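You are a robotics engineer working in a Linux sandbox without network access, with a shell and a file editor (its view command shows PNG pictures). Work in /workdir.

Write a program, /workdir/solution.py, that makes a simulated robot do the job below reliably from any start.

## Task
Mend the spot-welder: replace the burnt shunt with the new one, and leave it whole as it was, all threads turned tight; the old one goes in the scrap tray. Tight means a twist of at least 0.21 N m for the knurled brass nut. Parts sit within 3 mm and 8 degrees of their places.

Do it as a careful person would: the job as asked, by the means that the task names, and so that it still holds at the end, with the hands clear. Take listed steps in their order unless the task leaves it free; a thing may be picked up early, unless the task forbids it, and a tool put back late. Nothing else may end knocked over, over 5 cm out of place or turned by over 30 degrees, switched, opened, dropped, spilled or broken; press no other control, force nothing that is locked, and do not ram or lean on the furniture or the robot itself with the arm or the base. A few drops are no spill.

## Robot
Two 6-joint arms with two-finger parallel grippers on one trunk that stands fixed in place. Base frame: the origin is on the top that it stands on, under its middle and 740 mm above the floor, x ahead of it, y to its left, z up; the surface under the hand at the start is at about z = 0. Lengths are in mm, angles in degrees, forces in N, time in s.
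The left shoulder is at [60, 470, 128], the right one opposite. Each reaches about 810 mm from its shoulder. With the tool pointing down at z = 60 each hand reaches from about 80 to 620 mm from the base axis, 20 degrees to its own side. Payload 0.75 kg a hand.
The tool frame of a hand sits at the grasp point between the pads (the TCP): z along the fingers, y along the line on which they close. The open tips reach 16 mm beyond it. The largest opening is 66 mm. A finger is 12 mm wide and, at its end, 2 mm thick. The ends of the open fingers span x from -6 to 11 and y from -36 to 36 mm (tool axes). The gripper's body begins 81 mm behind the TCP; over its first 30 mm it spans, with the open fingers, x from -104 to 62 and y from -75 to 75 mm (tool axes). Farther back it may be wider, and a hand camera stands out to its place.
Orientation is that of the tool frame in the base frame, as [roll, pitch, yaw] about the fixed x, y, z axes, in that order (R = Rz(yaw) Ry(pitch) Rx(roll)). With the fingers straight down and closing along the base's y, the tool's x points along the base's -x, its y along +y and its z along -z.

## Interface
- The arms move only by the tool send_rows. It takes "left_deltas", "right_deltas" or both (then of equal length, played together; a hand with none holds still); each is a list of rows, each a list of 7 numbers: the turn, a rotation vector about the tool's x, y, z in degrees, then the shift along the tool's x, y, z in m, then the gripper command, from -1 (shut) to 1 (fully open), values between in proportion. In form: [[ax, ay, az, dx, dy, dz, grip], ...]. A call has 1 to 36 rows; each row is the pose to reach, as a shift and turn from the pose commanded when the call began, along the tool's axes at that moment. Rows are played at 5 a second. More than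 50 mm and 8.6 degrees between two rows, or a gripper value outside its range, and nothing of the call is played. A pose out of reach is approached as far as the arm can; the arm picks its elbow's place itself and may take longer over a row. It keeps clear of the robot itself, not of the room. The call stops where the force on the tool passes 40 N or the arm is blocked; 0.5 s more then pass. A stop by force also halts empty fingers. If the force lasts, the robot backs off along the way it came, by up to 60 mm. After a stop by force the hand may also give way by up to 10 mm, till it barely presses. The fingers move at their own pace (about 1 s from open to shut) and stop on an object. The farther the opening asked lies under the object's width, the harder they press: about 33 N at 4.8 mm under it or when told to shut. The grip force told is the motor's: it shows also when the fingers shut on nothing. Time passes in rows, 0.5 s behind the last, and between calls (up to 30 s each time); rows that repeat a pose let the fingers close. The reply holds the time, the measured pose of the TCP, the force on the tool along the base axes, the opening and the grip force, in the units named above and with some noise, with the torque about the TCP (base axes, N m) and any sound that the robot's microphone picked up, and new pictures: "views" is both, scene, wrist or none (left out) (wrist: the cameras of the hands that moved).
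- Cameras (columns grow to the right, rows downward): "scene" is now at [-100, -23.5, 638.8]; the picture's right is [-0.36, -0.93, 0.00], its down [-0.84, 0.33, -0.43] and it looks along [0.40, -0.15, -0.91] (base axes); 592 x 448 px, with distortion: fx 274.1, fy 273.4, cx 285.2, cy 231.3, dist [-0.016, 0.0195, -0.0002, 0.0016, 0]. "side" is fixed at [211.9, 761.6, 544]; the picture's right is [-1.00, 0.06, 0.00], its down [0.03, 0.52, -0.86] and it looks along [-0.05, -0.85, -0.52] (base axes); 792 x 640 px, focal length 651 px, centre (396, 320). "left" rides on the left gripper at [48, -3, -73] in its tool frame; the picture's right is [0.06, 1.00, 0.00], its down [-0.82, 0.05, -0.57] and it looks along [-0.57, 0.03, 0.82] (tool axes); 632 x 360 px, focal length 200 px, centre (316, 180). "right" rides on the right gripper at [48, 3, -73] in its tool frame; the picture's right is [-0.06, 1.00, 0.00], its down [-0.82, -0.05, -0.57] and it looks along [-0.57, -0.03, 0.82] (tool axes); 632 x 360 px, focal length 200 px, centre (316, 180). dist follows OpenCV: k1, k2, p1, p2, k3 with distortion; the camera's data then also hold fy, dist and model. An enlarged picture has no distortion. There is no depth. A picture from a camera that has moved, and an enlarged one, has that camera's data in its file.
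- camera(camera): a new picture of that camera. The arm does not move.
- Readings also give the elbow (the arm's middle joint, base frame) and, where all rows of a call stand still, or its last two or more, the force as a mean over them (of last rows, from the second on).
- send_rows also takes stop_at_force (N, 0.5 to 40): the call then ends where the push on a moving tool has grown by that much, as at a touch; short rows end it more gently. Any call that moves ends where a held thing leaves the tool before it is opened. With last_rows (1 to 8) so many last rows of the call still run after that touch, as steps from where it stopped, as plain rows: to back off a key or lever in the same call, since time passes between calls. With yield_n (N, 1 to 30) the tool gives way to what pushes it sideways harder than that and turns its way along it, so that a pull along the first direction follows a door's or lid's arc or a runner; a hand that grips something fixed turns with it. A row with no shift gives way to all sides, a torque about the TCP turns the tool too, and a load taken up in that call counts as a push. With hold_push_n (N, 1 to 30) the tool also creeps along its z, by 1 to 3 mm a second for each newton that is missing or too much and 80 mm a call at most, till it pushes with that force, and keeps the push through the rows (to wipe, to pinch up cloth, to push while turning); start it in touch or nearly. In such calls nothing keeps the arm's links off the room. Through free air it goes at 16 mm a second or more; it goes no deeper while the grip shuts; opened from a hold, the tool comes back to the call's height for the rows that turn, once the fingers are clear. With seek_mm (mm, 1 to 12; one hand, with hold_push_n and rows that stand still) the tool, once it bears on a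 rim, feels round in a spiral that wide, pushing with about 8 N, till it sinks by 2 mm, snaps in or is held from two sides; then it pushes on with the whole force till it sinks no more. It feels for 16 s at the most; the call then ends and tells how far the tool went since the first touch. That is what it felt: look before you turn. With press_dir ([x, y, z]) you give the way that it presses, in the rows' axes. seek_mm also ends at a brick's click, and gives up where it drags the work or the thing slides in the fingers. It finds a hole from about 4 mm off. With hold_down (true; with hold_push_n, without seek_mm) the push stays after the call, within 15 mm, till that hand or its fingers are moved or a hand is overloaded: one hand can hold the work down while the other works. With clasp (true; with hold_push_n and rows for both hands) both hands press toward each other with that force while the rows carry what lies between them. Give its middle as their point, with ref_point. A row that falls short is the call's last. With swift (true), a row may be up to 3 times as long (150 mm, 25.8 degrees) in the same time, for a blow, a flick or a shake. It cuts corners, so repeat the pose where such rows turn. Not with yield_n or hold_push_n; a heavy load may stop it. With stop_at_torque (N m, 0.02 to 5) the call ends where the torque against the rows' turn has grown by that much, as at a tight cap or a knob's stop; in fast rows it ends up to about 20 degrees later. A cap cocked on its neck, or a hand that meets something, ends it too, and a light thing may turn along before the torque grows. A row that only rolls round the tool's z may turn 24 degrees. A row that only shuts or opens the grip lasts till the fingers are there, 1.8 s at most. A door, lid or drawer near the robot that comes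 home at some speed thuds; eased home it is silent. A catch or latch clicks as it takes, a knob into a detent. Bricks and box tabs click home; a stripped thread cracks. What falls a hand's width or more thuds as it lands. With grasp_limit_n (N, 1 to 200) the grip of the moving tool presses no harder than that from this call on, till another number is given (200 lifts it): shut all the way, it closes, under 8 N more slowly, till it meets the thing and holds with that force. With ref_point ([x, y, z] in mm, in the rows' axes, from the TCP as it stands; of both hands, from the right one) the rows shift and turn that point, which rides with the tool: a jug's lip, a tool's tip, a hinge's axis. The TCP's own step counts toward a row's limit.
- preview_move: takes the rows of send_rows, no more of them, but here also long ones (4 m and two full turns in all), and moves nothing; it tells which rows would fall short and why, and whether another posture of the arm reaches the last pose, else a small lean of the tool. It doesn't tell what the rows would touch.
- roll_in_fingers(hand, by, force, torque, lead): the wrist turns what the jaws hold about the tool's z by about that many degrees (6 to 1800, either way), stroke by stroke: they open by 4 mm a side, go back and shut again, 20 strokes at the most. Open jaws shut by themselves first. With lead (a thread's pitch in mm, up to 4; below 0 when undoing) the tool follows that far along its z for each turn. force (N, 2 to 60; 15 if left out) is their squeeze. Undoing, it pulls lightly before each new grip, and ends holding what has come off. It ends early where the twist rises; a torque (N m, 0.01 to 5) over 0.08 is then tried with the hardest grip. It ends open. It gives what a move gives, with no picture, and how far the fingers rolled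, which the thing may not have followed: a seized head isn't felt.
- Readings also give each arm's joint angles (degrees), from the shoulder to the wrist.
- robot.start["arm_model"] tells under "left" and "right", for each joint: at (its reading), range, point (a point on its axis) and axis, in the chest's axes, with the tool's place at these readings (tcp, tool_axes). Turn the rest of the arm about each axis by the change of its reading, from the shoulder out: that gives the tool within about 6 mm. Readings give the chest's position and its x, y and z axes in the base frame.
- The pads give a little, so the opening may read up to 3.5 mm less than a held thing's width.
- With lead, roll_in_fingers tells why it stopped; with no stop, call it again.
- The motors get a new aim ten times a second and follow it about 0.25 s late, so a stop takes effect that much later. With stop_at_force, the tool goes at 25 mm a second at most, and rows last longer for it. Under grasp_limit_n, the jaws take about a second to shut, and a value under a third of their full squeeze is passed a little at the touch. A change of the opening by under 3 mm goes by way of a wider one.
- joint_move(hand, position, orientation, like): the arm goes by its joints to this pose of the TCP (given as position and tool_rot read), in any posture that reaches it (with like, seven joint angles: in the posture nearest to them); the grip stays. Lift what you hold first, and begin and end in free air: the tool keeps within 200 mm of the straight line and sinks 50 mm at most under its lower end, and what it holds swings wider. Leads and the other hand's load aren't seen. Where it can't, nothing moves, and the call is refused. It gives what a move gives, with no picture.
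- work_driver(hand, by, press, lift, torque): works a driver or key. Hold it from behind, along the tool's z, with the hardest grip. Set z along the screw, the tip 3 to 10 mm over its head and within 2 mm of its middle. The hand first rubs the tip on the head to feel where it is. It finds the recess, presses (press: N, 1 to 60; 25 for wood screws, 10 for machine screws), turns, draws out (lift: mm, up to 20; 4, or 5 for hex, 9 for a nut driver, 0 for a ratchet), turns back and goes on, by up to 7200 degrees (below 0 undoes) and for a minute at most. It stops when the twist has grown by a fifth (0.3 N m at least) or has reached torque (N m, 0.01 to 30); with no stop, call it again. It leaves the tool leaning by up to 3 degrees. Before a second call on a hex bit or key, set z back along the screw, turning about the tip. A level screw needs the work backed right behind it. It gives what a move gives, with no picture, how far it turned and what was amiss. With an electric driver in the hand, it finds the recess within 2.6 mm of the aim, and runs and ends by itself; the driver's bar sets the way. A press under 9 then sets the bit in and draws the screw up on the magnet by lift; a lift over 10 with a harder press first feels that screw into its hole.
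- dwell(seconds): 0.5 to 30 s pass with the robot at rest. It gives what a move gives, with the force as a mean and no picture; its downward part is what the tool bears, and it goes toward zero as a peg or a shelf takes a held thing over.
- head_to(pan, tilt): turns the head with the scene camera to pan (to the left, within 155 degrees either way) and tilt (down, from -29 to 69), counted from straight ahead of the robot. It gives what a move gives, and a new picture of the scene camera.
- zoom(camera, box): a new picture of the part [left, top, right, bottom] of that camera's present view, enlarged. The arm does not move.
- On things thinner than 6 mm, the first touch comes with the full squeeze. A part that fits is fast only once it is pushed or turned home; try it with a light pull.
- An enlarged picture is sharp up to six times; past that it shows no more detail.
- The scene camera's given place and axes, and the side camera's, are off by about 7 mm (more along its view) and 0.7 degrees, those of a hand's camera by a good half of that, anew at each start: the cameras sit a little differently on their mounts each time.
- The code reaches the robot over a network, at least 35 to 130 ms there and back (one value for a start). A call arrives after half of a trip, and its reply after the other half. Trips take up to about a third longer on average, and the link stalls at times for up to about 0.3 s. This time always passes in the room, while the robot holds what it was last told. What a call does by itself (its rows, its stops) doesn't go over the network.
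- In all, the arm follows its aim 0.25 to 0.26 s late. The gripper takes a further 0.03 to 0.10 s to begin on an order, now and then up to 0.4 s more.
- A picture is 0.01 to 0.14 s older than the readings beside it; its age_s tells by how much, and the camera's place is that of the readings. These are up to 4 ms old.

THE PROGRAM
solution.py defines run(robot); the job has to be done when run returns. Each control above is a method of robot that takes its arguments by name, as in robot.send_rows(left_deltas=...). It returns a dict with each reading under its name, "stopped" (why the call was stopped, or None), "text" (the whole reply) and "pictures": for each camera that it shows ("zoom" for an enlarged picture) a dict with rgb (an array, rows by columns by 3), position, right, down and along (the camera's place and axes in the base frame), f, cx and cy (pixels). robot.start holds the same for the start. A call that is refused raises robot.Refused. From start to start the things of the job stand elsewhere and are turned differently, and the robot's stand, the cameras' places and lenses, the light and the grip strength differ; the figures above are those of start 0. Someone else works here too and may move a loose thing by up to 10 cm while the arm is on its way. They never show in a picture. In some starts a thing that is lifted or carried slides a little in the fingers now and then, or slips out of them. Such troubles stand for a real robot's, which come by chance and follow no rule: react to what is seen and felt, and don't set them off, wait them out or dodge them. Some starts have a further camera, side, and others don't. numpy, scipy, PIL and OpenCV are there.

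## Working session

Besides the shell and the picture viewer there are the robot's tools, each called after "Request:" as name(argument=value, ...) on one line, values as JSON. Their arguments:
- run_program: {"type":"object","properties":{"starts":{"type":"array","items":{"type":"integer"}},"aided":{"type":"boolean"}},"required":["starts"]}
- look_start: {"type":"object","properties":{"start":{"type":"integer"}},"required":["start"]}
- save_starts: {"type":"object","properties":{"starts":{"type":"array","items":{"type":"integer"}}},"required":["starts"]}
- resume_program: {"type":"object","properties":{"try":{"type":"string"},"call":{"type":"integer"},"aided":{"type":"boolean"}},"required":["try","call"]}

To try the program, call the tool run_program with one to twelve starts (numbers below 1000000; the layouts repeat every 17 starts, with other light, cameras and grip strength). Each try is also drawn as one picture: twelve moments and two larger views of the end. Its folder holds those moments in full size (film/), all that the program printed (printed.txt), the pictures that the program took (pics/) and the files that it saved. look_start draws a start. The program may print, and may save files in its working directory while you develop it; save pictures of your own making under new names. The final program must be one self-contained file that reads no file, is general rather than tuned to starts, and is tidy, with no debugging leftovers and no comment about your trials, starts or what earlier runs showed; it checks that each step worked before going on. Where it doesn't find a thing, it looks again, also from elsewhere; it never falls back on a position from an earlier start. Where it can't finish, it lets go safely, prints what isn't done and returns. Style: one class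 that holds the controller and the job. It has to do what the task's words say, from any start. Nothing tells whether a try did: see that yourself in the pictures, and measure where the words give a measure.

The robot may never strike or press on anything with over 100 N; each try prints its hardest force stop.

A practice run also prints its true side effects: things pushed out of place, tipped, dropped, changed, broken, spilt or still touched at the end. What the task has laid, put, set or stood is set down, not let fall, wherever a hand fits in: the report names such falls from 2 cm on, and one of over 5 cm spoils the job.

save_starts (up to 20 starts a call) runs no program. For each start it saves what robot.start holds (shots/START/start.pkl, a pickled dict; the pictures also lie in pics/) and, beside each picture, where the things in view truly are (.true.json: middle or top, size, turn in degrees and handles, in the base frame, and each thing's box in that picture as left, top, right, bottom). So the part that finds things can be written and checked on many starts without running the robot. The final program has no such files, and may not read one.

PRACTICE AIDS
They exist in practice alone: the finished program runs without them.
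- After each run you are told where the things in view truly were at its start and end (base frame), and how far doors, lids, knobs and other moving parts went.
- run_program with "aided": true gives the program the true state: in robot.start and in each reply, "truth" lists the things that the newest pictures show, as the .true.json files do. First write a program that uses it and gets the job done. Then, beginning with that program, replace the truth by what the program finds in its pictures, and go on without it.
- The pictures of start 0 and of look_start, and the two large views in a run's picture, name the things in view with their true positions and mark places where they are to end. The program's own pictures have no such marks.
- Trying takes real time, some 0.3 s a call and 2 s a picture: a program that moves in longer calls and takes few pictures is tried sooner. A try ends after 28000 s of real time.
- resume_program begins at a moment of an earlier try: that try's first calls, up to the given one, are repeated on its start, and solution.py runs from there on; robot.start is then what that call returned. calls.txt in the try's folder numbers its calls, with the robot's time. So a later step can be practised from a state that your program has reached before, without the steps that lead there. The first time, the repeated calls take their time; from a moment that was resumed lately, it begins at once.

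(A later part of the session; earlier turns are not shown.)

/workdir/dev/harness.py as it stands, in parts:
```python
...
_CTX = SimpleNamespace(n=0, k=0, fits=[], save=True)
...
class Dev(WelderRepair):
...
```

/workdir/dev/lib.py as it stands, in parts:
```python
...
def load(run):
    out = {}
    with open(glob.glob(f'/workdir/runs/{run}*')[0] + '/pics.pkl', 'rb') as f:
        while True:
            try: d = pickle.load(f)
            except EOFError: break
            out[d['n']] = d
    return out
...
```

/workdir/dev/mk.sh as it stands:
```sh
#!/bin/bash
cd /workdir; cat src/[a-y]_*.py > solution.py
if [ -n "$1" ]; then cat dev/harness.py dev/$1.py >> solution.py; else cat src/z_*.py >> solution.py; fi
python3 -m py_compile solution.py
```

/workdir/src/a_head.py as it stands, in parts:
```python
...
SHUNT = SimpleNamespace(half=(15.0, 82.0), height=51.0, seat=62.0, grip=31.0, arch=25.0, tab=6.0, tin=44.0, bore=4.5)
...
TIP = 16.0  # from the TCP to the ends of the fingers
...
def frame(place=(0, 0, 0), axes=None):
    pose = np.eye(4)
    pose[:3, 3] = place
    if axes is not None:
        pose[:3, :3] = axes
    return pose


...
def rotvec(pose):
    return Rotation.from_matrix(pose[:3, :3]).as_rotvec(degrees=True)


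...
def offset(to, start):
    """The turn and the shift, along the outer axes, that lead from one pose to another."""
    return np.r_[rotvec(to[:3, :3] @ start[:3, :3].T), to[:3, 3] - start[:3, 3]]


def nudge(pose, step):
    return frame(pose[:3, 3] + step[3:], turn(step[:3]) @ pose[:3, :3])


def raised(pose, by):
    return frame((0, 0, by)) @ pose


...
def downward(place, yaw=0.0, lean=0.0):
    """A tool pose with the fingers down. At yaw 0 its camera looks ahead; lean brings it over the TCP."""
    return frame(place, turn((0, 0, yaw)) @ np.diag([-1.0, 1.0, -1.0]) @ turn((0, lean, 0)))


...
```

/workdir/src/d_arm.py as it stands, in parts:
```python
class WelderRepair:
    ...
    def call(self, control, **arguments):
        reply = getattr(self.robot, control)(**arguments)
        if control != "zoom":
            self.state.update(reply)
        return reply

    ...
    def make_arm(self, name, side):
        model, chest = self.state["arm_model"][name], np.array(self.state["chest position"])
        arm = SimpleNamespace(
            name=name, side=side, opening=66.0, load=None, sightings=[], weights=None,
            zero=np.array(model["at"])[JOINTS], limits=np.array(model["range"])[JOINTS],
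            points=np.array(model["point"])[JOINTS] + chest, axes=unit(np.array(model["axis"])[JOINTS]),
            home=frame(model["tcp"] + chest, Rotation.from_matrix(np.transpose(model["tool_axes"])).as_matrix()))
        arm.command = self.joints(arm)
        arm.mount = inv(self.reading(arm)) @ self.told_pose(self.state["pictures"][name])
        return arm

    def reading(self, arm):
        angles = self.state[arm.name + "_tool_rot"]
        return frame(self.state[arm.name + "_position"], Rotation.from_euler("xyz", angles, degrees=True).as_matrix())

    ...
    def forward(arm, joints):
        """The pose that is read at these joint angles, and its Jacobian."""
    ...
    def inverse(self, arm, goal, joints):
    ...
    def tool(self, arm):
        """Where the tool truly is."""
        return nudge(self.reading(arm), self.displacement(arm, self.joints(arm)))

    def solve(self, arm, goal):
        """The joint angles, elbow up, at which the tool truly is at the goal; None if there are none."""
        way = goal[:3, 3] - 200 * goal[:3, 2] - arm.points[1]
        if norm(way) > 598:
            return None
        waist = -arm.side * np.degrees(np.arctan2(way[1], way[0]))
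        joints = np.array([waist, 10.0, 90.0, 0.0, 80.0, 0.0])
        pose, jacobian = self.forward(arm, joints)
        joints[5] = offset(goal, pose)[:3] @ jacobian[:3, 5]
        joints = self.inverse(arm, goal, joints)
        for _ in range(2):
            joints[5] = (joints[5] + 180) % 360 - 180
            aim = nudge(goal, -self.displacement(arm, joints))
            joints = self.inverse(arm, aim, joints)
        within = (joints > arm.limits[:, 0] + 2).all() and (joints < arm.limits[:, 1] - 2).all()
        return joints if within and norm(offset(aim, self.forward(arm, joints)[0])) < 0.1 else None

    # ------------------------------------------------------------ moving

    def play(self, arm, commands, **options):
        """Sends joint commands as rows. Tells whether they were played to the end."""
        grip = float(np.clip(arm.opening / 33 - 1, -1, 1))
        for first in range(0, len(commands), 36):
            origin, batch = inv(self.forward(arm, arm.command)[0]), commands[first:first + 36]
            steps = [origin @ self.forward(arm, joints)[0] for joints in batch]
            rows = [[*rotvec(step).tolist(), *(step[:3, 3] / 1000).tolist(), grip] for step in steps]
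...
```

```bash
cd /workdir && python3 - <<'EOF'
s = open('src/d_arm.py').read()
s = s.replace("""        arm.command = self.joints(arm)
        arm.mount =""", """        arm.command, arm.slack = self.joints(arm), SLACK.copy()
        arm.doubt = np.array([np.diag([0.5, 0.2 * slack]) ** 2 for slack in SLACK])
        arm.mount =""")
a = s.index('    # ------------------------------------------------------------ moving')
s = s[:a] + '''    def learn_slack(self, arm, sense, moved):
        """Updates each joint's command and slack from how far it trails (a Kalman filter for each)."""
        lag = arm.command - self.joints(arm)
        for joint in np.flatnonzero(sense):
            surprise = lag[joint] - sense[joint] * arm.slack[joint]
            if moved[joint] * sense[joint] < 0.1:
                if surprise * sense[joint] < 0.05:
                    continue
                surprise += 0.05 * sense[joint]
            effect, doubt = np.array([1, sense[joint]]), arm.doubt[joint]
            gain = doubt @ effect / (effect @ doubt @ effect + JITTER[joint] ** 2)
            arm.command[joint] -= gain[0] * surprise
            arm.slack[joint] += gain[1] * surprise
            arm.doubt[joint] = doubt - np.outer(gain, effect @ doubt)
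        arm.slack = np.clip(arm.slack, 0.4 * SLACK, 1.7 * SLACK)

    # ------------------------------------------------------------ moving

    def play(self, arm, commands, **options):
        """Sends joint commands as rows. Tells whether they were played to the end."""
        grip = float(np.clip(arm.opening / 33 - 1, -1, 1))
        travel = min(norm((commands[-1] - arm.command) * (1, 1, 1, 1, 1, 0.03)), 40)
        arm.doubt[:, 0, 0] += 0.02 ** 2 + (0.008 * travel) ** 2
        arm.doubt[:, 1, 1] += (0.002 * travel * SLACK) ** 2
        for first in range(0, len(commands), 36):
            origin, batch = inv(self.forward(arm, arm.command)[0]), commands[first:first + 36]
            steps = [origin @ self.forward(arm, joints)[0] for joints in batch]
            rows = [[*rotvec(step).tolist(), *(step[:3, 3] / 1000).tolist(), grip] for step in steps]
            if self.call("send_rows", **{arm.name + "_deltas": rows}, **options)["stopped"]:
                arm.command = self.joints(arm)
                arm.doubt[:, 0, 0] += 0.2 ** 2
                return False
            arm.command = batch[-1].copy()
        return True

    def reach(self, arm, goal):
        joints = self.solve(arm, goal)
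        if joints is None:
            raise RuntimeError(f"the {arm.name} hand cannot reach {np.round(goal[:3, 3])}")
        return joints

    def miss(self, arm, goal):
        """What the tool lacks of the goal, reckoned at the underside of its load or at its fingertips."""
        point = frame(arm.load.in_hand[:3, 3] if arm.load else (0, 0, TIP))
        return offset(goal @ point, self.tool(arm) @ point)

    def spare_joints(self, arm, goal):
        """Joint angles for the goal that leave a joint at rest where moving it would do more harm than good."""
        before = self.joints(arm)
        step, (pose, jacobian) = self.reach(arm, goal) - before, self.forward(arm, before)
        jacobian[3:] += np.radians(np.cross(jacobian[:3].T, 20 * pose[:3, 2])).T
        yaw = 0.25 if arm.load and arm.load.shape is SHUNT else 1.0
        harm = jacobian / np.array([0.6, 0.6, yaw, 0.3, 0.3, 1.0])[:, None]
        reversing = (arm.command - before) * np.sign(step) < 0.3 * arm.slack
        scatter = (norm(harm, axis=0) * JITTER * np.where(reversing, 1.4, 1.0)) ** 2
        choices = []
        for moving in np.array(list(itertools.product((False, True), repeat=6)))[1:]:
            trial = np.zeros(6)
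            trial[moving] = np.linalg.lstsq(harm[:, moving], harm @ step, rcond=None)[0]
            choices.append((norm(harm @ (trial - step)) ** 2 + scatter[moving].sum(), before + trial))
        return min(choices, key=lambda choice: choice[0])[1]

    def glide(self, arm, goal, pace=10.0, touching=False):
        """Goes straight to the goal, each joint's command leading by what its friction holds back."""
        start, before = self.reading(arm), self.joints(arm)
        way = offset(self.forward(arm, self.spare_joints(arm, goal))[0], start)
        count = 2 + int(1.6 * max(norm(way[3:]) / pace, norm(way[:3]) / 5))
        joints, placed, sense, commands = before, before, np.zeros(6), []
        resting = np.clip(arm.command - before, -0.4 * arm.slack, 0.4 * arm.slack)
        for share in np.sin(np.pi / 2 * np.arange(1, count + 1) / count):
            joints = self.inverse(arm, nudge(start, way * share), joints)
            moving = (abs(joints - placed) > 0.04) | ((joints - placed) * sense > 0)
            sense, placed = np.where(moving, np.sign(joints - placed), sense), np.where(moving, joints, placed)
            commands.append(placed + np.where(sense, sense * arm.slack, resting))
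        if not self.play(arm, commands):
            return False
        if not touching:
            self.learn_slack(arm, sense, self.joints(arm) - before)
        return True

    def settle(self, arm, goal, sideways=0.7, upright=1.2):
        """Glides to the goal and corrects till the tool is within the bounds. Tells whether it got there."""
        for _ in range(9):
            miss = self.miss(arm, goal)
            if norm(miss[3:5]) < sideways and abs(miss[5]) < upright and norm(miss[:3]) < max(1.0, sideways / 2):
                return True
            if not self.glide(arm, goal):
                return False
        return False

    def swing(self, arm, goal):
        """Travels through free air to a goal at about the same height, easing in and out."""
        before, after = self.joints(arm), self.reach(arm, goal)
        start, end = self.forward(arm, before)[0], self.forward(arm, after)[0]
        path = [self.forward(arm, before + share * (after - before))[0] for share in np.linspace(0, 1, 9)]
        steps = np.array([offset(b, a) for a, b in zip(path, path[1:])])
        count = 2 + int(8 * max(norm(steps[:, 3:], axis=1).max() / 20, norm(steps[:, :3], axis=1).max() / 4.8))
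        commands = []
        for share in (1 - np.cos(np.pi * np.arange(1, count + 1) / count)) / 2:
            joints = before + share * (after - before)
            pose = self.forward(arm, joints)[0]
            pose[2, 3] = max(pose[2, 3], start[2, 3] + share * (end[2, 3] - start[2, 3]))
            commands.append(self.inverse(arm, pose, joints))
        if not self.play(arm, commands):
            raise RuntimeError(f"the {arm.name} arm was stopped on its way: {self.state['stopped']}")

    def urge(self, arm, rise, roll=0.0, pace=20.0, **options):
        """Raises the command and rolls it clockwise about the tool's axis, whether the hand can follow or not."""
        start = arm.command
        end = self.inverse(arm, raised(self.forward(arm, start)[0], rise), start)
        end[5] -= arm.side * roll
        count = int(np.ceil(max(abs(roll) / pace, abs(rise) / 4, 1)))
        return self.play(arm, [start + (end - start) * (k + 1) / count for k in range(count)], **options)

    def stir(self, arm, radius):
        """Swings the wrist's command round a spiral, so that a load that bears on a stud finds its way onto it."""
        swell = np.r_[np.linspace(0.2, 1, 32), np.linspace(0.75, 0, 4)] * np.degrees(radius / WRIST)
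        circling = swell * np.exp(0.75j * np.arange(36))
        self.play(arm, [arm.command + (0, 0, 0, each.real, each.imag, 0) for each in circling])

    def relax(self, arm):
        """Takes back whatever the command presses with."""
        joints = self.joints(arm)
        self.play(arm, [joints + np.clip(arm.command - joints, -0.3 * arm.slack, 0.3 * arm.slack)])

    def set_grip(self, arm, opening):
        self.relax(arm)
        arm.opening = min(opening, 66.0)
        self.play(arm, [arm.command] * 3)

'''
s = s.replace("200 * goal[:3, 2]", "WRIST * goal[:3, 2]")
open('src/d_arm.py', 'w').write(s)
s = open('src/a_head.py').read()
import re
s = re.sub(r'SLACK = .*\nFINE = .*\n', '''WRIST = 200.0  # from the wrist to the TCP
SLACK = np.array([0.31, 0.62, 0.38, 0.12, 0.07, 0.24])  # how far friction lets each joint trail its command
JITTER = np.array([0.07, 0.1, 0.12, 0.09, 0.1, 0.12])  # the scatter of where each joint comes to rest
''', s)
open('src/a_head.py', 'w').write(s)
EOF
cat > dev/exp7.py <<'EOF'
def run(robot):
    d = Dev(robot); rng = np.random.default_rng(1); out = []
    for a in (d.left, d.right): d.swing(a, downward((280, a.side * 500, 240)))
    for a in (d.left, d.right):
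        for k in range(16):
            g = downward((rng.uniform(163, 263), a.side * rng.uniform(0, 150), 145))
            d.swing(a, downward((120, a.side * 250, 170))); d.swing(a, raised(g, 35))
            n = _CTX.n; d.settle(a, raised(g, 10), 1.0, 2.0); n1 = _CTX.n
            d.settle(a, raised(g, 3), 0.5, 1.2); n2 = _CTX.n
            d.glide(a, raised(g, -3), 3, True)
            out.append(np.r_[n1 - n, n2 - n1, d.miss(a, raised(g, -3))])
        print(a.slack)
        d.swing(a, downward((280, a.side * 500, 240)))
    o = np.array(out); print(o.mean(0), o.std(0), o[:, :2].max(0), np.sort(norm(o[:, 5:7], axis=1))[[8, 16, 24, 28, 31]])
EOF
dev/mk.sh exp7
```

```text
(no output)
```

Request:
run_program(starts=[4,0,3], aided=true)

```text
start 4: the program ran to its end; ended at 544 s after 345 calls; force stops 0; side effects: none; picture: runs/014_start4/film.png
truly, at the start (base frame, mm): new shunt middle [318.0, 439.0, 26.0], turned 50.0 degrees; pressure collar middle [163.0, 105.0, 74.0], turned -90.0 degrees; pressure collar middle [163.0, -25.0, 74.0], turned -90.0 degrees; knurled brass nut middle [163.0, 105.0, 88.0], turned -90.0 degrees; knurled brass nut middle [163.0, -25.0, 88.0], turned -90.0 degrees; burnt shunt middle [163.0, 40.0, 88.0], turned -90.0 degrees; scrap tray top [203.0, -315.0, 4.0], turned -90.0 degrees; mug middle [488.0, -430.0, 48.0], turned 50.0 degrees; dust mask middle [488.0, 510.0, 32.0], turned -70.0 degrees; scrap tray middle [203.0, -315.0, 15.0], turned -90.0 degrees; leaflet middle [470.0, -4.0, 133.0], turned -83.0 degrees
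truly, at the end (base frame, mm): new shunt middle [318.0, 439.0, 26.0], turned 50.0 degrees; pressure collar middle [163.0, 105.0, 74.0], turned -90.0 degrees; pressure collar middle [163.0, -25.0, 74.0], turned -90.0 degrees; knurled brass nut middle [163.0, 105.0, 88.0], turned -90.0 degrees; knurled brass nut middle [163.0, -25.0, 88.0], turned -90.0 degrees; burnt shunt middle [163.0, 40.0, 88.0], turned -90.0 degrees; scrap tray top [203.0, -315.0, 4.0], turned -90.0 degrees; mug middle [488.0, -430.0, 48.0], turned 50.0 degrees; dust mask middle [488.0, 510.0, 32.0], turned -70.0 degrees; scrap tray middle [203.0, -315.0, 15.0], turned -90.0 degrees
[0.31 0.73 0.39 0.19 0.12 0.31]
[0.28 0.68 0.38 0.14 0.07 0.33]
[ 2.12  5.5   0.03 -0.21 -0.01 -0.03 -0.21 -0.49] [1.19 3.25 1.29 0.4  0.11 0.47 0.64 0.96] [5. 9.] [0.5  0.65 0.99 1.08 1.72]

start 0: the program ran to its end; ended at 560 s after 384 calls; force stops 0; side effects: none; picture: runs/014_start0/film.png
truly, at the start (base frame, mm): new shunt middle [88.0, 121.0, 26.0], turned -96.0 degrees; pressure collar middle [263.0, 105.0, 74.0], turned -90.0 degrees; pressure collar middle [263.0, -25.0, 74.0], turned -90.0 degrees; knurled brass nut middle [263.0, 105.0, 88.0], turned -90.0 degrees; knurled brass nut middle [263.0, -25.0, 88.0], turned -90.0 degrees; burnt shunt middle [263.0, 40.0, 88.0], turned -90.0 degrees; scrap tray top [303.0, -315.0, 4.0], turned -90.0 degrees; scrap tray middle [303.0, -315.0, 15.0], turned -90.0 degrees; leaflet middle [578.0, -45.0, 133.0], turned -103.0 degrees; mug middle [588.0, -430.0, 48.0], turned 50.0 degrees
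truly, at the end (base frame, mm): new shunt middle [88.0, 121.0, 26.0], turned -96.0 degrees; pressure collar middle [263.0, 105.0, 74.0], turned -90.0 degrees; pressure collar middle [263.0, -25.0, 74.0], turned -90.0 degrees; knurled brass nut middle [263.0, 105.0, 88.0], turned -90.0 degrees; knurled brass nut middle [263.0, -25.0, 88.0], turned -90.0 degrees; burnt shunt middle [263.0, 40.0, 88.0], turned -90.0 degrees; scrap tray top [303.0, -315.0, 4.0], turned -90.0 degrees; scrap tray middle [303.0, -315.0, 15.0], turned -90.0 degrees; mug middle [588.0, -430.0, 48.0], turned 50.0 degrees; dust mask middle [588.0, 510.0, 32.0], turned -70.0 degrees
[0.31 0.64 0.38 0.2  0.08 0.31]
[0.31 0.68 0.38 0.13 0.12 0.28]
[ 1.84  7.   -0.1  -0.1   0.01 -0.17 -0.1  -0.83] [0.91 2.65 1.11 0.37 0.1  0.43 0.89 0.88] [4. 9.] [0.46 0.95 1.07 1.54 2.37]

start 3: the program ran to its end; ended at 495 s after 303 calls; force stops 0; side effects: none; picture: runs/014_start3/film.png
truly, at the start (base frame, mm): new shunt middle [379.0, 278.0, 26.0], turned 20.0 degrees; pressure collar middle [263.0, 5.0, 74.0], turned -90.0 degrees; pressure collar middle [263.0, -125.0, 74.0], turned -90.0 degrees; knurled brass nut middle [263.0, 5.0, 88.0], turned -90.0 degrees; knurled brass nut middle [263.0, -125.0, 88.0], turned -90.0 degrees; burnt shunt middle [263.0, -60.0, 88.0], turned -90.0 degrees; scrap tray top [303.0, -415.0, 4.0], turned -90.0 degrees; leaflet middle [557.0, -189.0, 133.0], turned -91.0 degrees; scrap tray middle [303.0, -415.0, 15.0], turned -90.0 degrees
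truly, at the end (base frame, mm): new shunt middle [379.0, 278.0, 26.0], turned 20.0 degrees; pressure collar middle [263.0, 5.0, 74.0], turned -90.0 degrees; pressure collar middle [263.0, -125.0, 74.0], turned -90.0 degrees; knurled brass nut middle [263.0, 5.0, 88.0], turned -90.0 degrees; knurled brass nut middle [263.0, -125.0, 88.0], turned -90.0 degrees; burnt shunt middle [263.0, -60.0, 88.0], turned -90.0 degrees; scrap tray top [303.0, -415.0, 4.0], turned -90.0 degrees; scrap tray middle [303.0, -415.0, 15.0], turned -90.0 degrees; mug middle [588.0, -530.0, 48.0], turned 50.0 degrees; dust mask middle [588.0, 410.0, 32.0], turned -70.0 degrees; leaflet middle [557.0, -189.0, 133.0], turned -91.0 degrees
[0.31 0.62 0.38 0.2  0.08 0.25]
[0.31 0.81 0.38 0.19 0.12 0.31]
[ 1.75  4.56 -0.04 -0.35 -0.02 -0.2  -0.22 -0.61] [1.09 3.1  1.27 0.39 0.12 0.5  0.77 1.25] [5. 9.] [0.51 0.78 1.18 1.34 1.94]
```

```bash
cd /workdir && cat runs/014*/printed.txt
```

```text
[0.31 0.64 0.38 0.2  0.08 0.31]
[0.31 0.68 0.38 0.13 0.12 0.28]
[ 1.84  7.   -0.1  -0.1   0.01 -0.17 -0.1  -0.83] [0.91 2.65 1.11 0.37 0.1  0.43 0.89 0.88] [4. 9.] [0.46 0.95 1.07 1.54 2.37]
[0.31 0.62 0.38 0.2  0.08 0.25]
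[0.31 0.81 0.38 0.19 0.12 0.31]
[ 1.75  4.56 -0.04 -0.35 -0.02 -0.2  -0.22 -0.61] [1.09 3.1  1.27 0.39 0.12 0.5  0.77 1.25] [5. 9.] [0.51 0.78 1.18 1.34 1.94]
[0.31 0.73 0.39 0.19 0.12 0.31]
[0.28 0.68 0.38 0.14 0.07 0.33]
[ 2.12  5.5   0.03 -0.21 -0.01 -0.03 -0.21 -0.49] [1.19 3.25 1.29 0.4  0.11 0.47 0.64 0.96] [5. 9.] [0.5  0.65 0.99 1.08 1.72]
```

```bash
cd /workdir && ls -la . src dev tmp && wc -l src/* dev/* && cat dev/mk.sh && cat src/a_head.py src/b_outline.py
```

```text
.:
total 88
drwxr-xr-x 10 agent agent  4096 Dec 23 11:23 .
drwxr-xr-x 22 root  root   4096 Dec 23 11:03 ..
drwxr-xr-x  2 agent agent  4096 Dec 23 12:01 __pycache__
drwxr-xr-x  2 agent agent  4096 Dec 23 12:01 dev
drwxr-xr-x  2 agent agent  4096 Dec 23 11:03 pics
drwxr-xr-x 24 agent agent  4096 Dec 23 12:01 runs
drwxr-xr-x 19 agent agent  4096 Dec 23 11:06 shots
-rw-r--r--  1 agent agent 47499 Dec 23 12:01 solution.py
drwxr-xr-x  2 agent agent  4096 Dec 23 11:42 src
drwxr-xr-x  3 agent agent  4096 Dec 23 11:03 start0
drwxr-xr-x  2 agent agent  4096 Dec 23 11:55 tmp

dev:
total 104
drwxr-xr-x  2 agent agent 4096 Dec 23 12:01 .
drwxr-xr-x 10 agent agent 4096 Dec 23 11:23 ..
-rw-r--r--  1 agent agent 4206 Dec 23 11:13 ba.py
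-rw-r--r--  1 agent agent 2554 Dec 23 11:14 ba2.py
-rw-r--r--  1 agent agent 2460 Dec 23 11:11 base0.py
-rw-r--r--  1 agent agent 1725 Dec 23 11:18 cal1.py
-rw-r--r--  1 agent agent 1675 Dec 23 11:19 cal2.py
-rw-r--r--  1 agent agent 1529 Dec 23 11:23 exp1.py
-rw-r--r--  1 agent agent 1749 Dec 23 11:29 exp2.py
-rw-r--r--  1 agent agent 1396 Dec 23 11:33 exp3.py
-rw-r--r--  1 agent agent 2159 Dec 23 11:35 exp4.py
-rw-r--r--  1 agent agent 4997 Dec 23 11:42 exp5.py
-rw-r--r--  1 agent agent  988 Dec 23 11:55 exp6.py
-rw-r--r--  1 agent agent  842 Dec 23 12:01 exp7.py
-rw-r--r--  1 agent agent 3031 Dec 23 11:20 fin.py
-rw-r--r--  1 agent agent 4218 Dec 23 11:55 harness.py
-rw-r--r--  1 agent agent  982 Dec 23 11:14 kin.py
-rw-r--r--  1 agent agent 1321 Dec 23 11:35 lib.py
-rwxr-xr-x  1 agent agent  197 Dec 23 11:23 mk.sh
-rw-r--r--  1 agent agent  468 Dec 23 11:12 ortho.py
-rw-r--r--  1 agent agent 4503 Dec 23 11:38 refine.py
-rw-r--r--  1 agent agent 3907 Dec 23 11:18 trk.py

src:
total 64
drwxr-xr-x  2 agent agent  4096 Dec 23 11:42 .
drwxr-xr-x 10 agent agent  4096 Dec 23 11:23 ..
-rw-r--r--  1 agent agent  4636 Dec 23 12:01 a_head.py
-rw-r--r--  1 agent agent  5935 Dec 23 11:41 b_outline.py
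-rw-r--r--  1 agent agent  6286 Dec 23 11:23 c_vision.py
-rw-r--r--  1 agent agent 13625 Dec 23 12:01 d_arm.py
-rw-r--r--  1 agent agent  8249 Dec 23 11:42 e_see.py
-rw-r--r--  1 agent agent  3708 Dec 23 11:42 f_hand.py

tmp:
total 19272
drwxr-xr-x  2 agent agent    4096 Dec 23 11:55 .
drwxr-xr-x 10 agent agent    4096 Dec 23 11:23 ..
-rw-r--r--  1 agent agent    5886 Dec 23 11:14 B.pkl
-rw-r--r--  1 agent agent    4602 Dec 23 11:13 T0.pkl
-rw-r--r--  1 agent agent     638 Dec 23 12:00 a.py
-rw-r--r--  1 agent agent  220975 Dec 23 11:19 cal.pkl
-rw-r--r--  1 agent agent  567544 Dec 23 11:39 g00.jpg
-rw-r--r--  1 agent agent 1098601 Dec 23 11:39 g01.jpg
-rw-r--r--  1 agent agent  581560 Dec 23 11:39 g02.jpg
-rw-r--r--  1 agent agent  584242 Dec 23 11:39 g03.jpg
-rw-r--r--  1 agent agent  577680 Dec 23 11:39 g04.jpg
-rw-r--r--  1 agent agent  578031 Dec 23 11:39 g05.jpg
-rw-r--r--  1 agent agent  589841 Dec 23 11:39 g06.jpg
-rw-r--r--  1 agent agent  560760 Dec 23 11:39 g07.jpg
-rw-r--r--  1 agent agent  584373 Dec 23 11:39 g08.jpg
-rw-r--r--  1 agent agent  508296 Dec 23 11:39 g09.jpg
-rw-r--r--  1 agent agent  518180 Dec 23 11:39 g10.jpg
-rw-r--r--  1 agent agent  500931 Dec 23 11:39 g11.jpg
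-rw-r--r--  1 agent agent  479158 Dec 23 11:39 g12.jpg
-rw-r--r--  1 agent agent  487567 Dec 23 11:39 g13.jpg
-rw-r--r--  1 agent agent  479370 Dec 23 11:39 g14.jpg
-rw-r--r--  1 agent agent  468742 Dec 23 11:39 g15.jpg
-rw-r--r--  1 agent agent  477528 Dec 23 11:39 g16.jpg
-rw-r--r--  1 agent agent  948085 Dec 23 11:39 g17.jpg
-rw-r--r--  1 agent agent  394009 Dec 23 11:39 g18.jpg
-rw-r--r--  1 agent agent  434139 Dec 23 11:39 g19.jpg
-rw-r--r--  1 agent agent  406642 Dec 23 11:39 g20.jpg
-rw-r--r--  1 agent agent  399277 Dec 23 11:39 g21.jpg
-rw-r--r--  1 agent agent  430186 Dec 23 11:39 g22.jpg
-rw-r--r--  1 agent agent  381817 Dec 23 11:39 g23.jpg
-rw-r--r--  1 agent agent  406640 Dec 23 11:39 g24.jpg
-rw-r--r--  1 agent agent  479258 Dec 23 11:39 g25.jpg
-rw-r--r--  1 agent agent  516109 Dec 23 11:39 g26.jpg
-rw-r--r--  1 agent agent  478259 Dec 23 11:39 g27.jpg
-rw-r--r--  1 agent agent  467769 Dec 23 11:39 g28.jpg
-rw-r--r--  1 agent agent  470165 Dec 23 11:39 g29.jpg
-rw-r--r--  1 agent agent  460775 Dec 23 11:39 g30.jpg
-rw-r--r--  1 agent agent  459362 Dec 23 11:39 g31.jpg
-rw-r--r--  1 agent agent      61 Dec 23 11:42 l.txt
-rwxr-xr-x  1 agent agent     245 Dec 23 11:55 lg.sh
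-rw-r--r--  1 agent agent  172992 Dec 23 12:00 m.png
-rw-r--r--  1 agent agent 2425541 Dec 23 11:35 m2.png
-rw-r--r--  1 agent agent     976 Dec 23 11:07 mont.py
-rw-r--r--  1 agent agent    1164 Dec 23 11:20 mounts.pkl
-rw-r--r--  1 agent agent    5727 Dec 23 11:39 ref.pkl
  123 src/a_head.py
  124 src/b_outline.py
  121 src/c_vision.py
  252 src/d_arm.py
  142 src/e_see.py
   84 src/f_hand.py
   79 dev/ba.py
   48 dev/ba2.py
   44 dev/base0.py
   25 dev/cal1.py
   24 dev/cal2.py
   27 dev/exp1.py
   36 dev/exp2.py
   23 dev/exp3.py
   28 dev/exp4.py
   69 dev/exp5.py
   15 dev/exp6.py
   14 dev/exp7.py
   52 dev/fin.py
   59 dev/harness.py
   24 dev/kin.py
   23 dev/lib.py
    4 dev/mk.sh
   10 dev/ortho.py
   60 dev/refine.py
   78 dev/trk.py
 1588 total
#!/bin/bash
cd /workdir; cat src/[a-y]_*.py > solution.py
if [ -n "$1" ]; then cat dev/harness.py dev/$1.py >> solution.py; else cat src/z_*.py >> solution.py; fi
python3 -m py_compile solution.py
"""Mends the spot-welder: the burnt shunt goes to the scrap tray, the new one takes its place.

All things are found by fitting their outlines to pictures. The welder itself serves as the
target against which the cameras and the soft arms are calibrated as the work goes on.
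Lengths are in mm, angles in degrees; a pose is a 4 x 4 matrix.
"""
import functools
import itertools
from types import SimpleNamespace

import cv2
import numpy as np
from numpy.linalg import inv, norm
from scipy.spatial.transform import Rotation

# What lies on the inner side of an edge, as against its outer side.
YELLOW, COPPER, LIGHT, GREY, DARK, RED, ANY = range(7)

# The welder, seen from the point on the bench midway between its studs; x runs toward its back.
# Each block: low corner, high corner, radius of its edges, look.
PLATE = ((-49.9, -255.2, 2.3), (150, 235.2, 8), 0, YELLOW)
LABEL = ((-5.2, 126.1, 88.4), (35, 196.4, 88.4), 0, LIGHT)
BLOCKS = (
    ((-30, 112, 10.4), (130, 210.2, 88), 8.2, GREY),
    ((-18, 43, 35.5), (18, 112, 62), 2.1, COPPER),
    ((-18, -88.1, 35.5), (84, -43.2, 62), 2.1, COPPER),
    ((40.4, 95.4, 25), (92, 111.6, 76), 1.3, GREY),
    ((41.2, -11.8, 9), (92, 4.6, 76), 1.3, GREY),
    ((104.5, -188, 34), (129.9, 112, 65.4), 1.8, COPPER),
)
FITTINGS = (((43, 0, 27), (89, 95, 73)), ((55, -225, 40), (75, 0, 60)), ((50, -240, 30), (130, -185, 68)))
STUD_Y, STUD_TOP = 65.0, 92.5

# The loose things, seen from the middle of their underside; the long ones lie along y.
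# half: half their width and length; seat: the height at which they sit in the welder;
# grip: the height of the TCP when they are gripped.
NUT = SimpleNamespace(half=(14.9, 14.9), height=17.0, seat=79.0, grip=20.5, rim=14.5, foot=4.5, bore=5.05)
COLLAR = SimpleNamespace(half=(13.4, 13.4), height=11.0, seat=68.0, grip=18.7, rim=13.0, foot=0.4, bore=4.8)
SHUNT = SimpleNamespace(half=(15.0, 82.0), height=51.0, seat=62.0, grip=31.0, arch=25.0, tab=6.0, tin=44.0, bore=4.5)
TRAY = SimpleNamespace(half=(65.0, 105.0), height=30.0, floor=4.0)

TIP = 16.0  # from the TCP to the ends of the fingers
STROKE = 324.0  # how far the hand turns a nut with one grip
WRIST = 200.0  # from the wrist to the TCP
SLACK = np.array([0.31, 0.62, 0.38, 0.12, 0.07, 0.24])  # how far friction lets each joint trail its command
JITTER = np.array([0.07, 0.1, 0.12, 0.09, 0.1, 0.12])  # the scatter of where each joint comes to rest
JOINTS = [0, 1, 3, 4, 5, 6]  # the moving ones among the seven that are read


# ---------------------------------------------------------------- geometry

def frame(place=(0, 0, 0), axes=None):
    pose = np.eye(4)
    pose[:3, 3] = place
    if axes is not None:
        pose[:3, :3] = axes
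    return pose


def turn(vector):
    return cv2.Rodrigues(np.radians(np.asarray(vector, float)))[0]


def rotvec(pose):
    return Rotation.from_matrix(pose[:3, :3]).as_rotvec(degrees=True)


def apply(pose, points):
    return np.asarray(points, float) @ pose[:3, :3].T + pose[:3, 3]


def unit(vectors):
    return vectors / np.maximum(norm(vectors, axis=-1, keepdims=True), 1e-9)


def offset(to, start):
    """The turn and the shift, along the outer axes, that lead from one pose to another."""
    return np.r_[rotvec(to[:3, :3] @ start[:3, :3].T), to[:3, 3] - start[:3, 3]]


def nudge(pose, step):
    return frame(pose[:3, 3] + step[3:], turn(step[:3]) @ pose[:3, :3])


def raised(pose, by):
    return frame((0, 0, by)) @ pose


def level(place, yaw=0.0):
    return frame(place, turn((0, 0, yaw)))


def heading(pose):
    return np.degrees(np.arctan2(pose[1, 0], pose[0, 0]))


def tilt(pose):
    return np.degrees(np.arccos(np.clip(pose[2, 2], -1, 1)))


def downward(place, yaw=0.0, lean=0.0):
    """A tool pose with the fingers down. At yaw 0 its camera looks ahead; lean brings it over the TCP."""
    return frame(place, turn((0, 0, yaw)) @ np.diag([-1.0, 1.0, -1.0]) @ turn((0, lean, 0)))


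def corners(low, high):
    return np.array(list(itertools.product(*zip(low, high))), float)


def grid(*spans):
    """All combinations of values from -half to half, for each (half, step)."""
    axes = [np.arange(-int(half / step), int(half / step) + 1) * step for half, step in spans]
    return np.stack(np.meshgrid(*axes), -1).reshape(-1, len(spans))


def behind(points, eye, low, high):
    """Which points a box hides from the eye."""
    way = eye - points
    way[abs(way) < 1e-6] = 1e-6
    first, second = (np.asarray(low) - points) / way, (np.asarray(high) - points) / way
    enter, leave = np.minimum(first, second).max(1), np.maximum(first, second).min(1)
    return (enter < leave) & (leave > 0) & (enter < 1)


# ---------------------------------------------------------------- outlines
# An outline holds what an eye sees of a thing's edges, as rows of: point, outward normal, look.

def edge(points, along, outward, eye, look):
    normals = unit(np.cross(along, eye - points))
    normals *= np.where((normals * outward).sum(1) < 0, -1, 1)[:, None]
    return np.c_[points, normals, np.full(len(points), look)]


def line(start, end, outward, eye, look, step):
    start, end = np.asarray(start, float), np.asarray(end, float)
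    count = max(1, int(norm(end - start) / step))
    points = start + np.outer((np.arange(count) + 0.5) / count, end - start)
    return edge(points, end - start, outward, eye, look)


def circle(centre, radius, eye, count, side=0, look=ANY):
    """A level circle; side 1 keeps the part whose wall faces the eye, -1 the rest."""
    angles = np.arange(count) * 2 * np.pi / count
    outward = np.c_[np.cos(angles), np.sin(angles), np.zeros(count)]
    points = centre + radius * outward
    rows = edge(points, np.cross((0, 0, 1), outward), outward, eye, look)
    return rows[side * ((eye - points) * outward).sum(1) >= 0]


def flanks(centre, radius, height, eye, step):
    """The two straight edges of an upright cylinder."""
    way = (eye - centre)[:2]
    bearing, spread = np.arctan2(way[1], way[0]), np.arccos(min(1.0, radius / max(norm(way), 1e-6)))
    rows = [np.zeros((0, 7))]
    for angle in (bearing - spread, bearing + spread) if spread > 0.3 else ():
        outward = np.array([np.cos(angle), np.sin(angle), 0])
        foot = centre + radius * outward
        rows.append(line(foot, foot + (0, 0, height), outward, eye, ANY, step))
    return np.vstack(rows)


def block_outline(low, high, radius, look, eye, step=4.0):
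    bounds = {-1: np.array(low, float) + radius, 1: np.array(high, float) - radius}
    rows = [np.zeros((0, 7))]
    for a, side_b, side_c in itertools.product(range(3), (-1, 1), (-1, 1)):
        b, c = (a + 1) % 3, (a + 2) % 3
        start, end, outward = np.zeros((3, 3))
        start[[a, b, c]] = bounds[-1][a], bounds[side_b][b], bounds[side_c][c]
        end[[a, b, c]] = bounds[1][a], start[b], start[c]
        outward[[b, c]] = side_b, side_c
        facing = (eye - start) * outward
        if facing[b] * facing[c] < 0 and end[a] - start[a] > step:
            rows.append(line(start, end, outward, eye, look, step))
            rows[-1][:, :3] += radius * rows[-1][:, 3:6]
    return np.vstack(rows)


def unhidden(rows, eye, boxes):
    for low, high in boxes:
        rows = rows[~behind(rows[:, :3], eye, low, high)]
    return rows


def welder_outline(eye):
    solids = [(np.add(block[0], -1), np.add(block[1], 1)) for block in BLOCKS] + list(FITTINGS)
    rows = [block_outline(*LABEL, eye, 3.0), unhidden(block_outline(*PLATE, eye, 5.0), eye, solids)]
    for index, block in enumerate(BLOCKS):
        others = solids[:index] + solids[index + 1:]
        rows.append(unhidden(block_outline(*block, eye, 2.0 if index in (1, 2) else 4.0), eye, others))
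    return np.vstack(rows)


def ring_outline(shape, eye):
    top, foot, radius = np.array([0, 0, shape.height]), np.array([0, 0, shape.foot]), shape.half[0]
    return np.vstack([circle(top, shape.rim, eye, 60), circle(top, shape.bore, eye, 30),
                      circle(foot, radius, eye, 60, side=1), flanks(foot, radius, top[2] - foot[2] - 0.5, eye, 2.0)])


def shunt_profile():
    """Points (y, z) along the upper face of the shunt, with that face's normals."""
    arch, tab = SHUNT.arch, SHUNT.tab
    rows = [(arch * np.sin(a), SHUNT.height - arch + arch * np.cos(a), np.sin(a), np.cos(a))
            for a in np.radians(np.arange(3, 90, 6))]
    rows += [(arch, z, 1, 0) for z in np.arange(2 * tab, SHUNT.height - arch, 3)]
    rows += [(y, tab, 0, 1) for y in np.arange(arch + tab + 1, SHUNT.half[1] - 1, 2.5)]
    return np.vstack([rows, np.multiply(rows, (-1, 1, -1, 1))])


def shunt_outline(eye):
    (width, length), tab, profile = SHUNT.half, SHUNT.tab, shunt_profile()
    normals = np.c_[np.zeros(len(profile)), profile[:, 2:]]
    along, rows = np.cross((1, 0, 0), normals), []
    for side in (-1, 1):
        upper = np.c_[np.full(len(profile), side * width), profile[:, :2]]
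        lower, flank_seen = upper - tab * normals, side * eye[0] > width
        rows.append(edge(upper, along, (side, 0, 0), eye, ANY)[flank_seen | (((eye - upper) * normals).sum(1) > 0)])
        rows.append(edge(lower, along, (side, 0, 0), eye, ANY)[flank_seen & (((eye - lower) * normals).sum(1) > 0)])
        rows.append(circle(np.array([0, side * STUD_Y, tab]), SHUNT.bore, eye, 24))
        for y in (side * length, side * SHUNT.tin):
            rows.append(line((1 - width, y, tab), (width - 1, y, tab), (0, side, 0), eye, ANY, 2.0))
    rows = np.vstack(rows)
    rays = rows[:, None, :3] + np.arange(2, 110, 3)[:, None] * unit(eye - rows[:, :3])[:, None]
    x, y, z = np.moveaxis(rays, -1, 0)
    in_arch = (abs(x) < width) & (np.hypot(y, np.maximum(z - SHUNT.height + SHUNT.arch, 0)) < SHUNT.arch)
    return rows[~in_arch.any(1)]


def tray_outline(eye):
    return block_outline((*np.negative(TRAY.half), 0), (*TRAY.half, TRAY.height), 2, RED, eye)


def outline_of(shape):
    if shape is SHUNT:
        return shunt_outline
    return tray_outline if shape is TRAY else functools.partial(ring_outline, shape)


def fingers_outline(opening, eye):
    rows = []
    for side in (-1, 1):
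        for start, end, outward in (((7.0, -0.1, 16), (-1.0, -0.1, 16), (0, -1, 0)),
                                    ((8.2, 2.1, 15), (13.2, 13.4, -10), (0.3, 1, 0.5)),
                                    ((-2.7, 0.12, 14), (-16.3, 3.96, -24), (0, -1, 0))):
            start, end = (np.array([start, end]) + (0, opening / 2, 0)) * (1, side, 1)
            rows.append(line(start, end, np.multiply(outward, (1, side, 1)), eye, DARK, norm(end - start) / 18))
    return np.vstack(rows)
```

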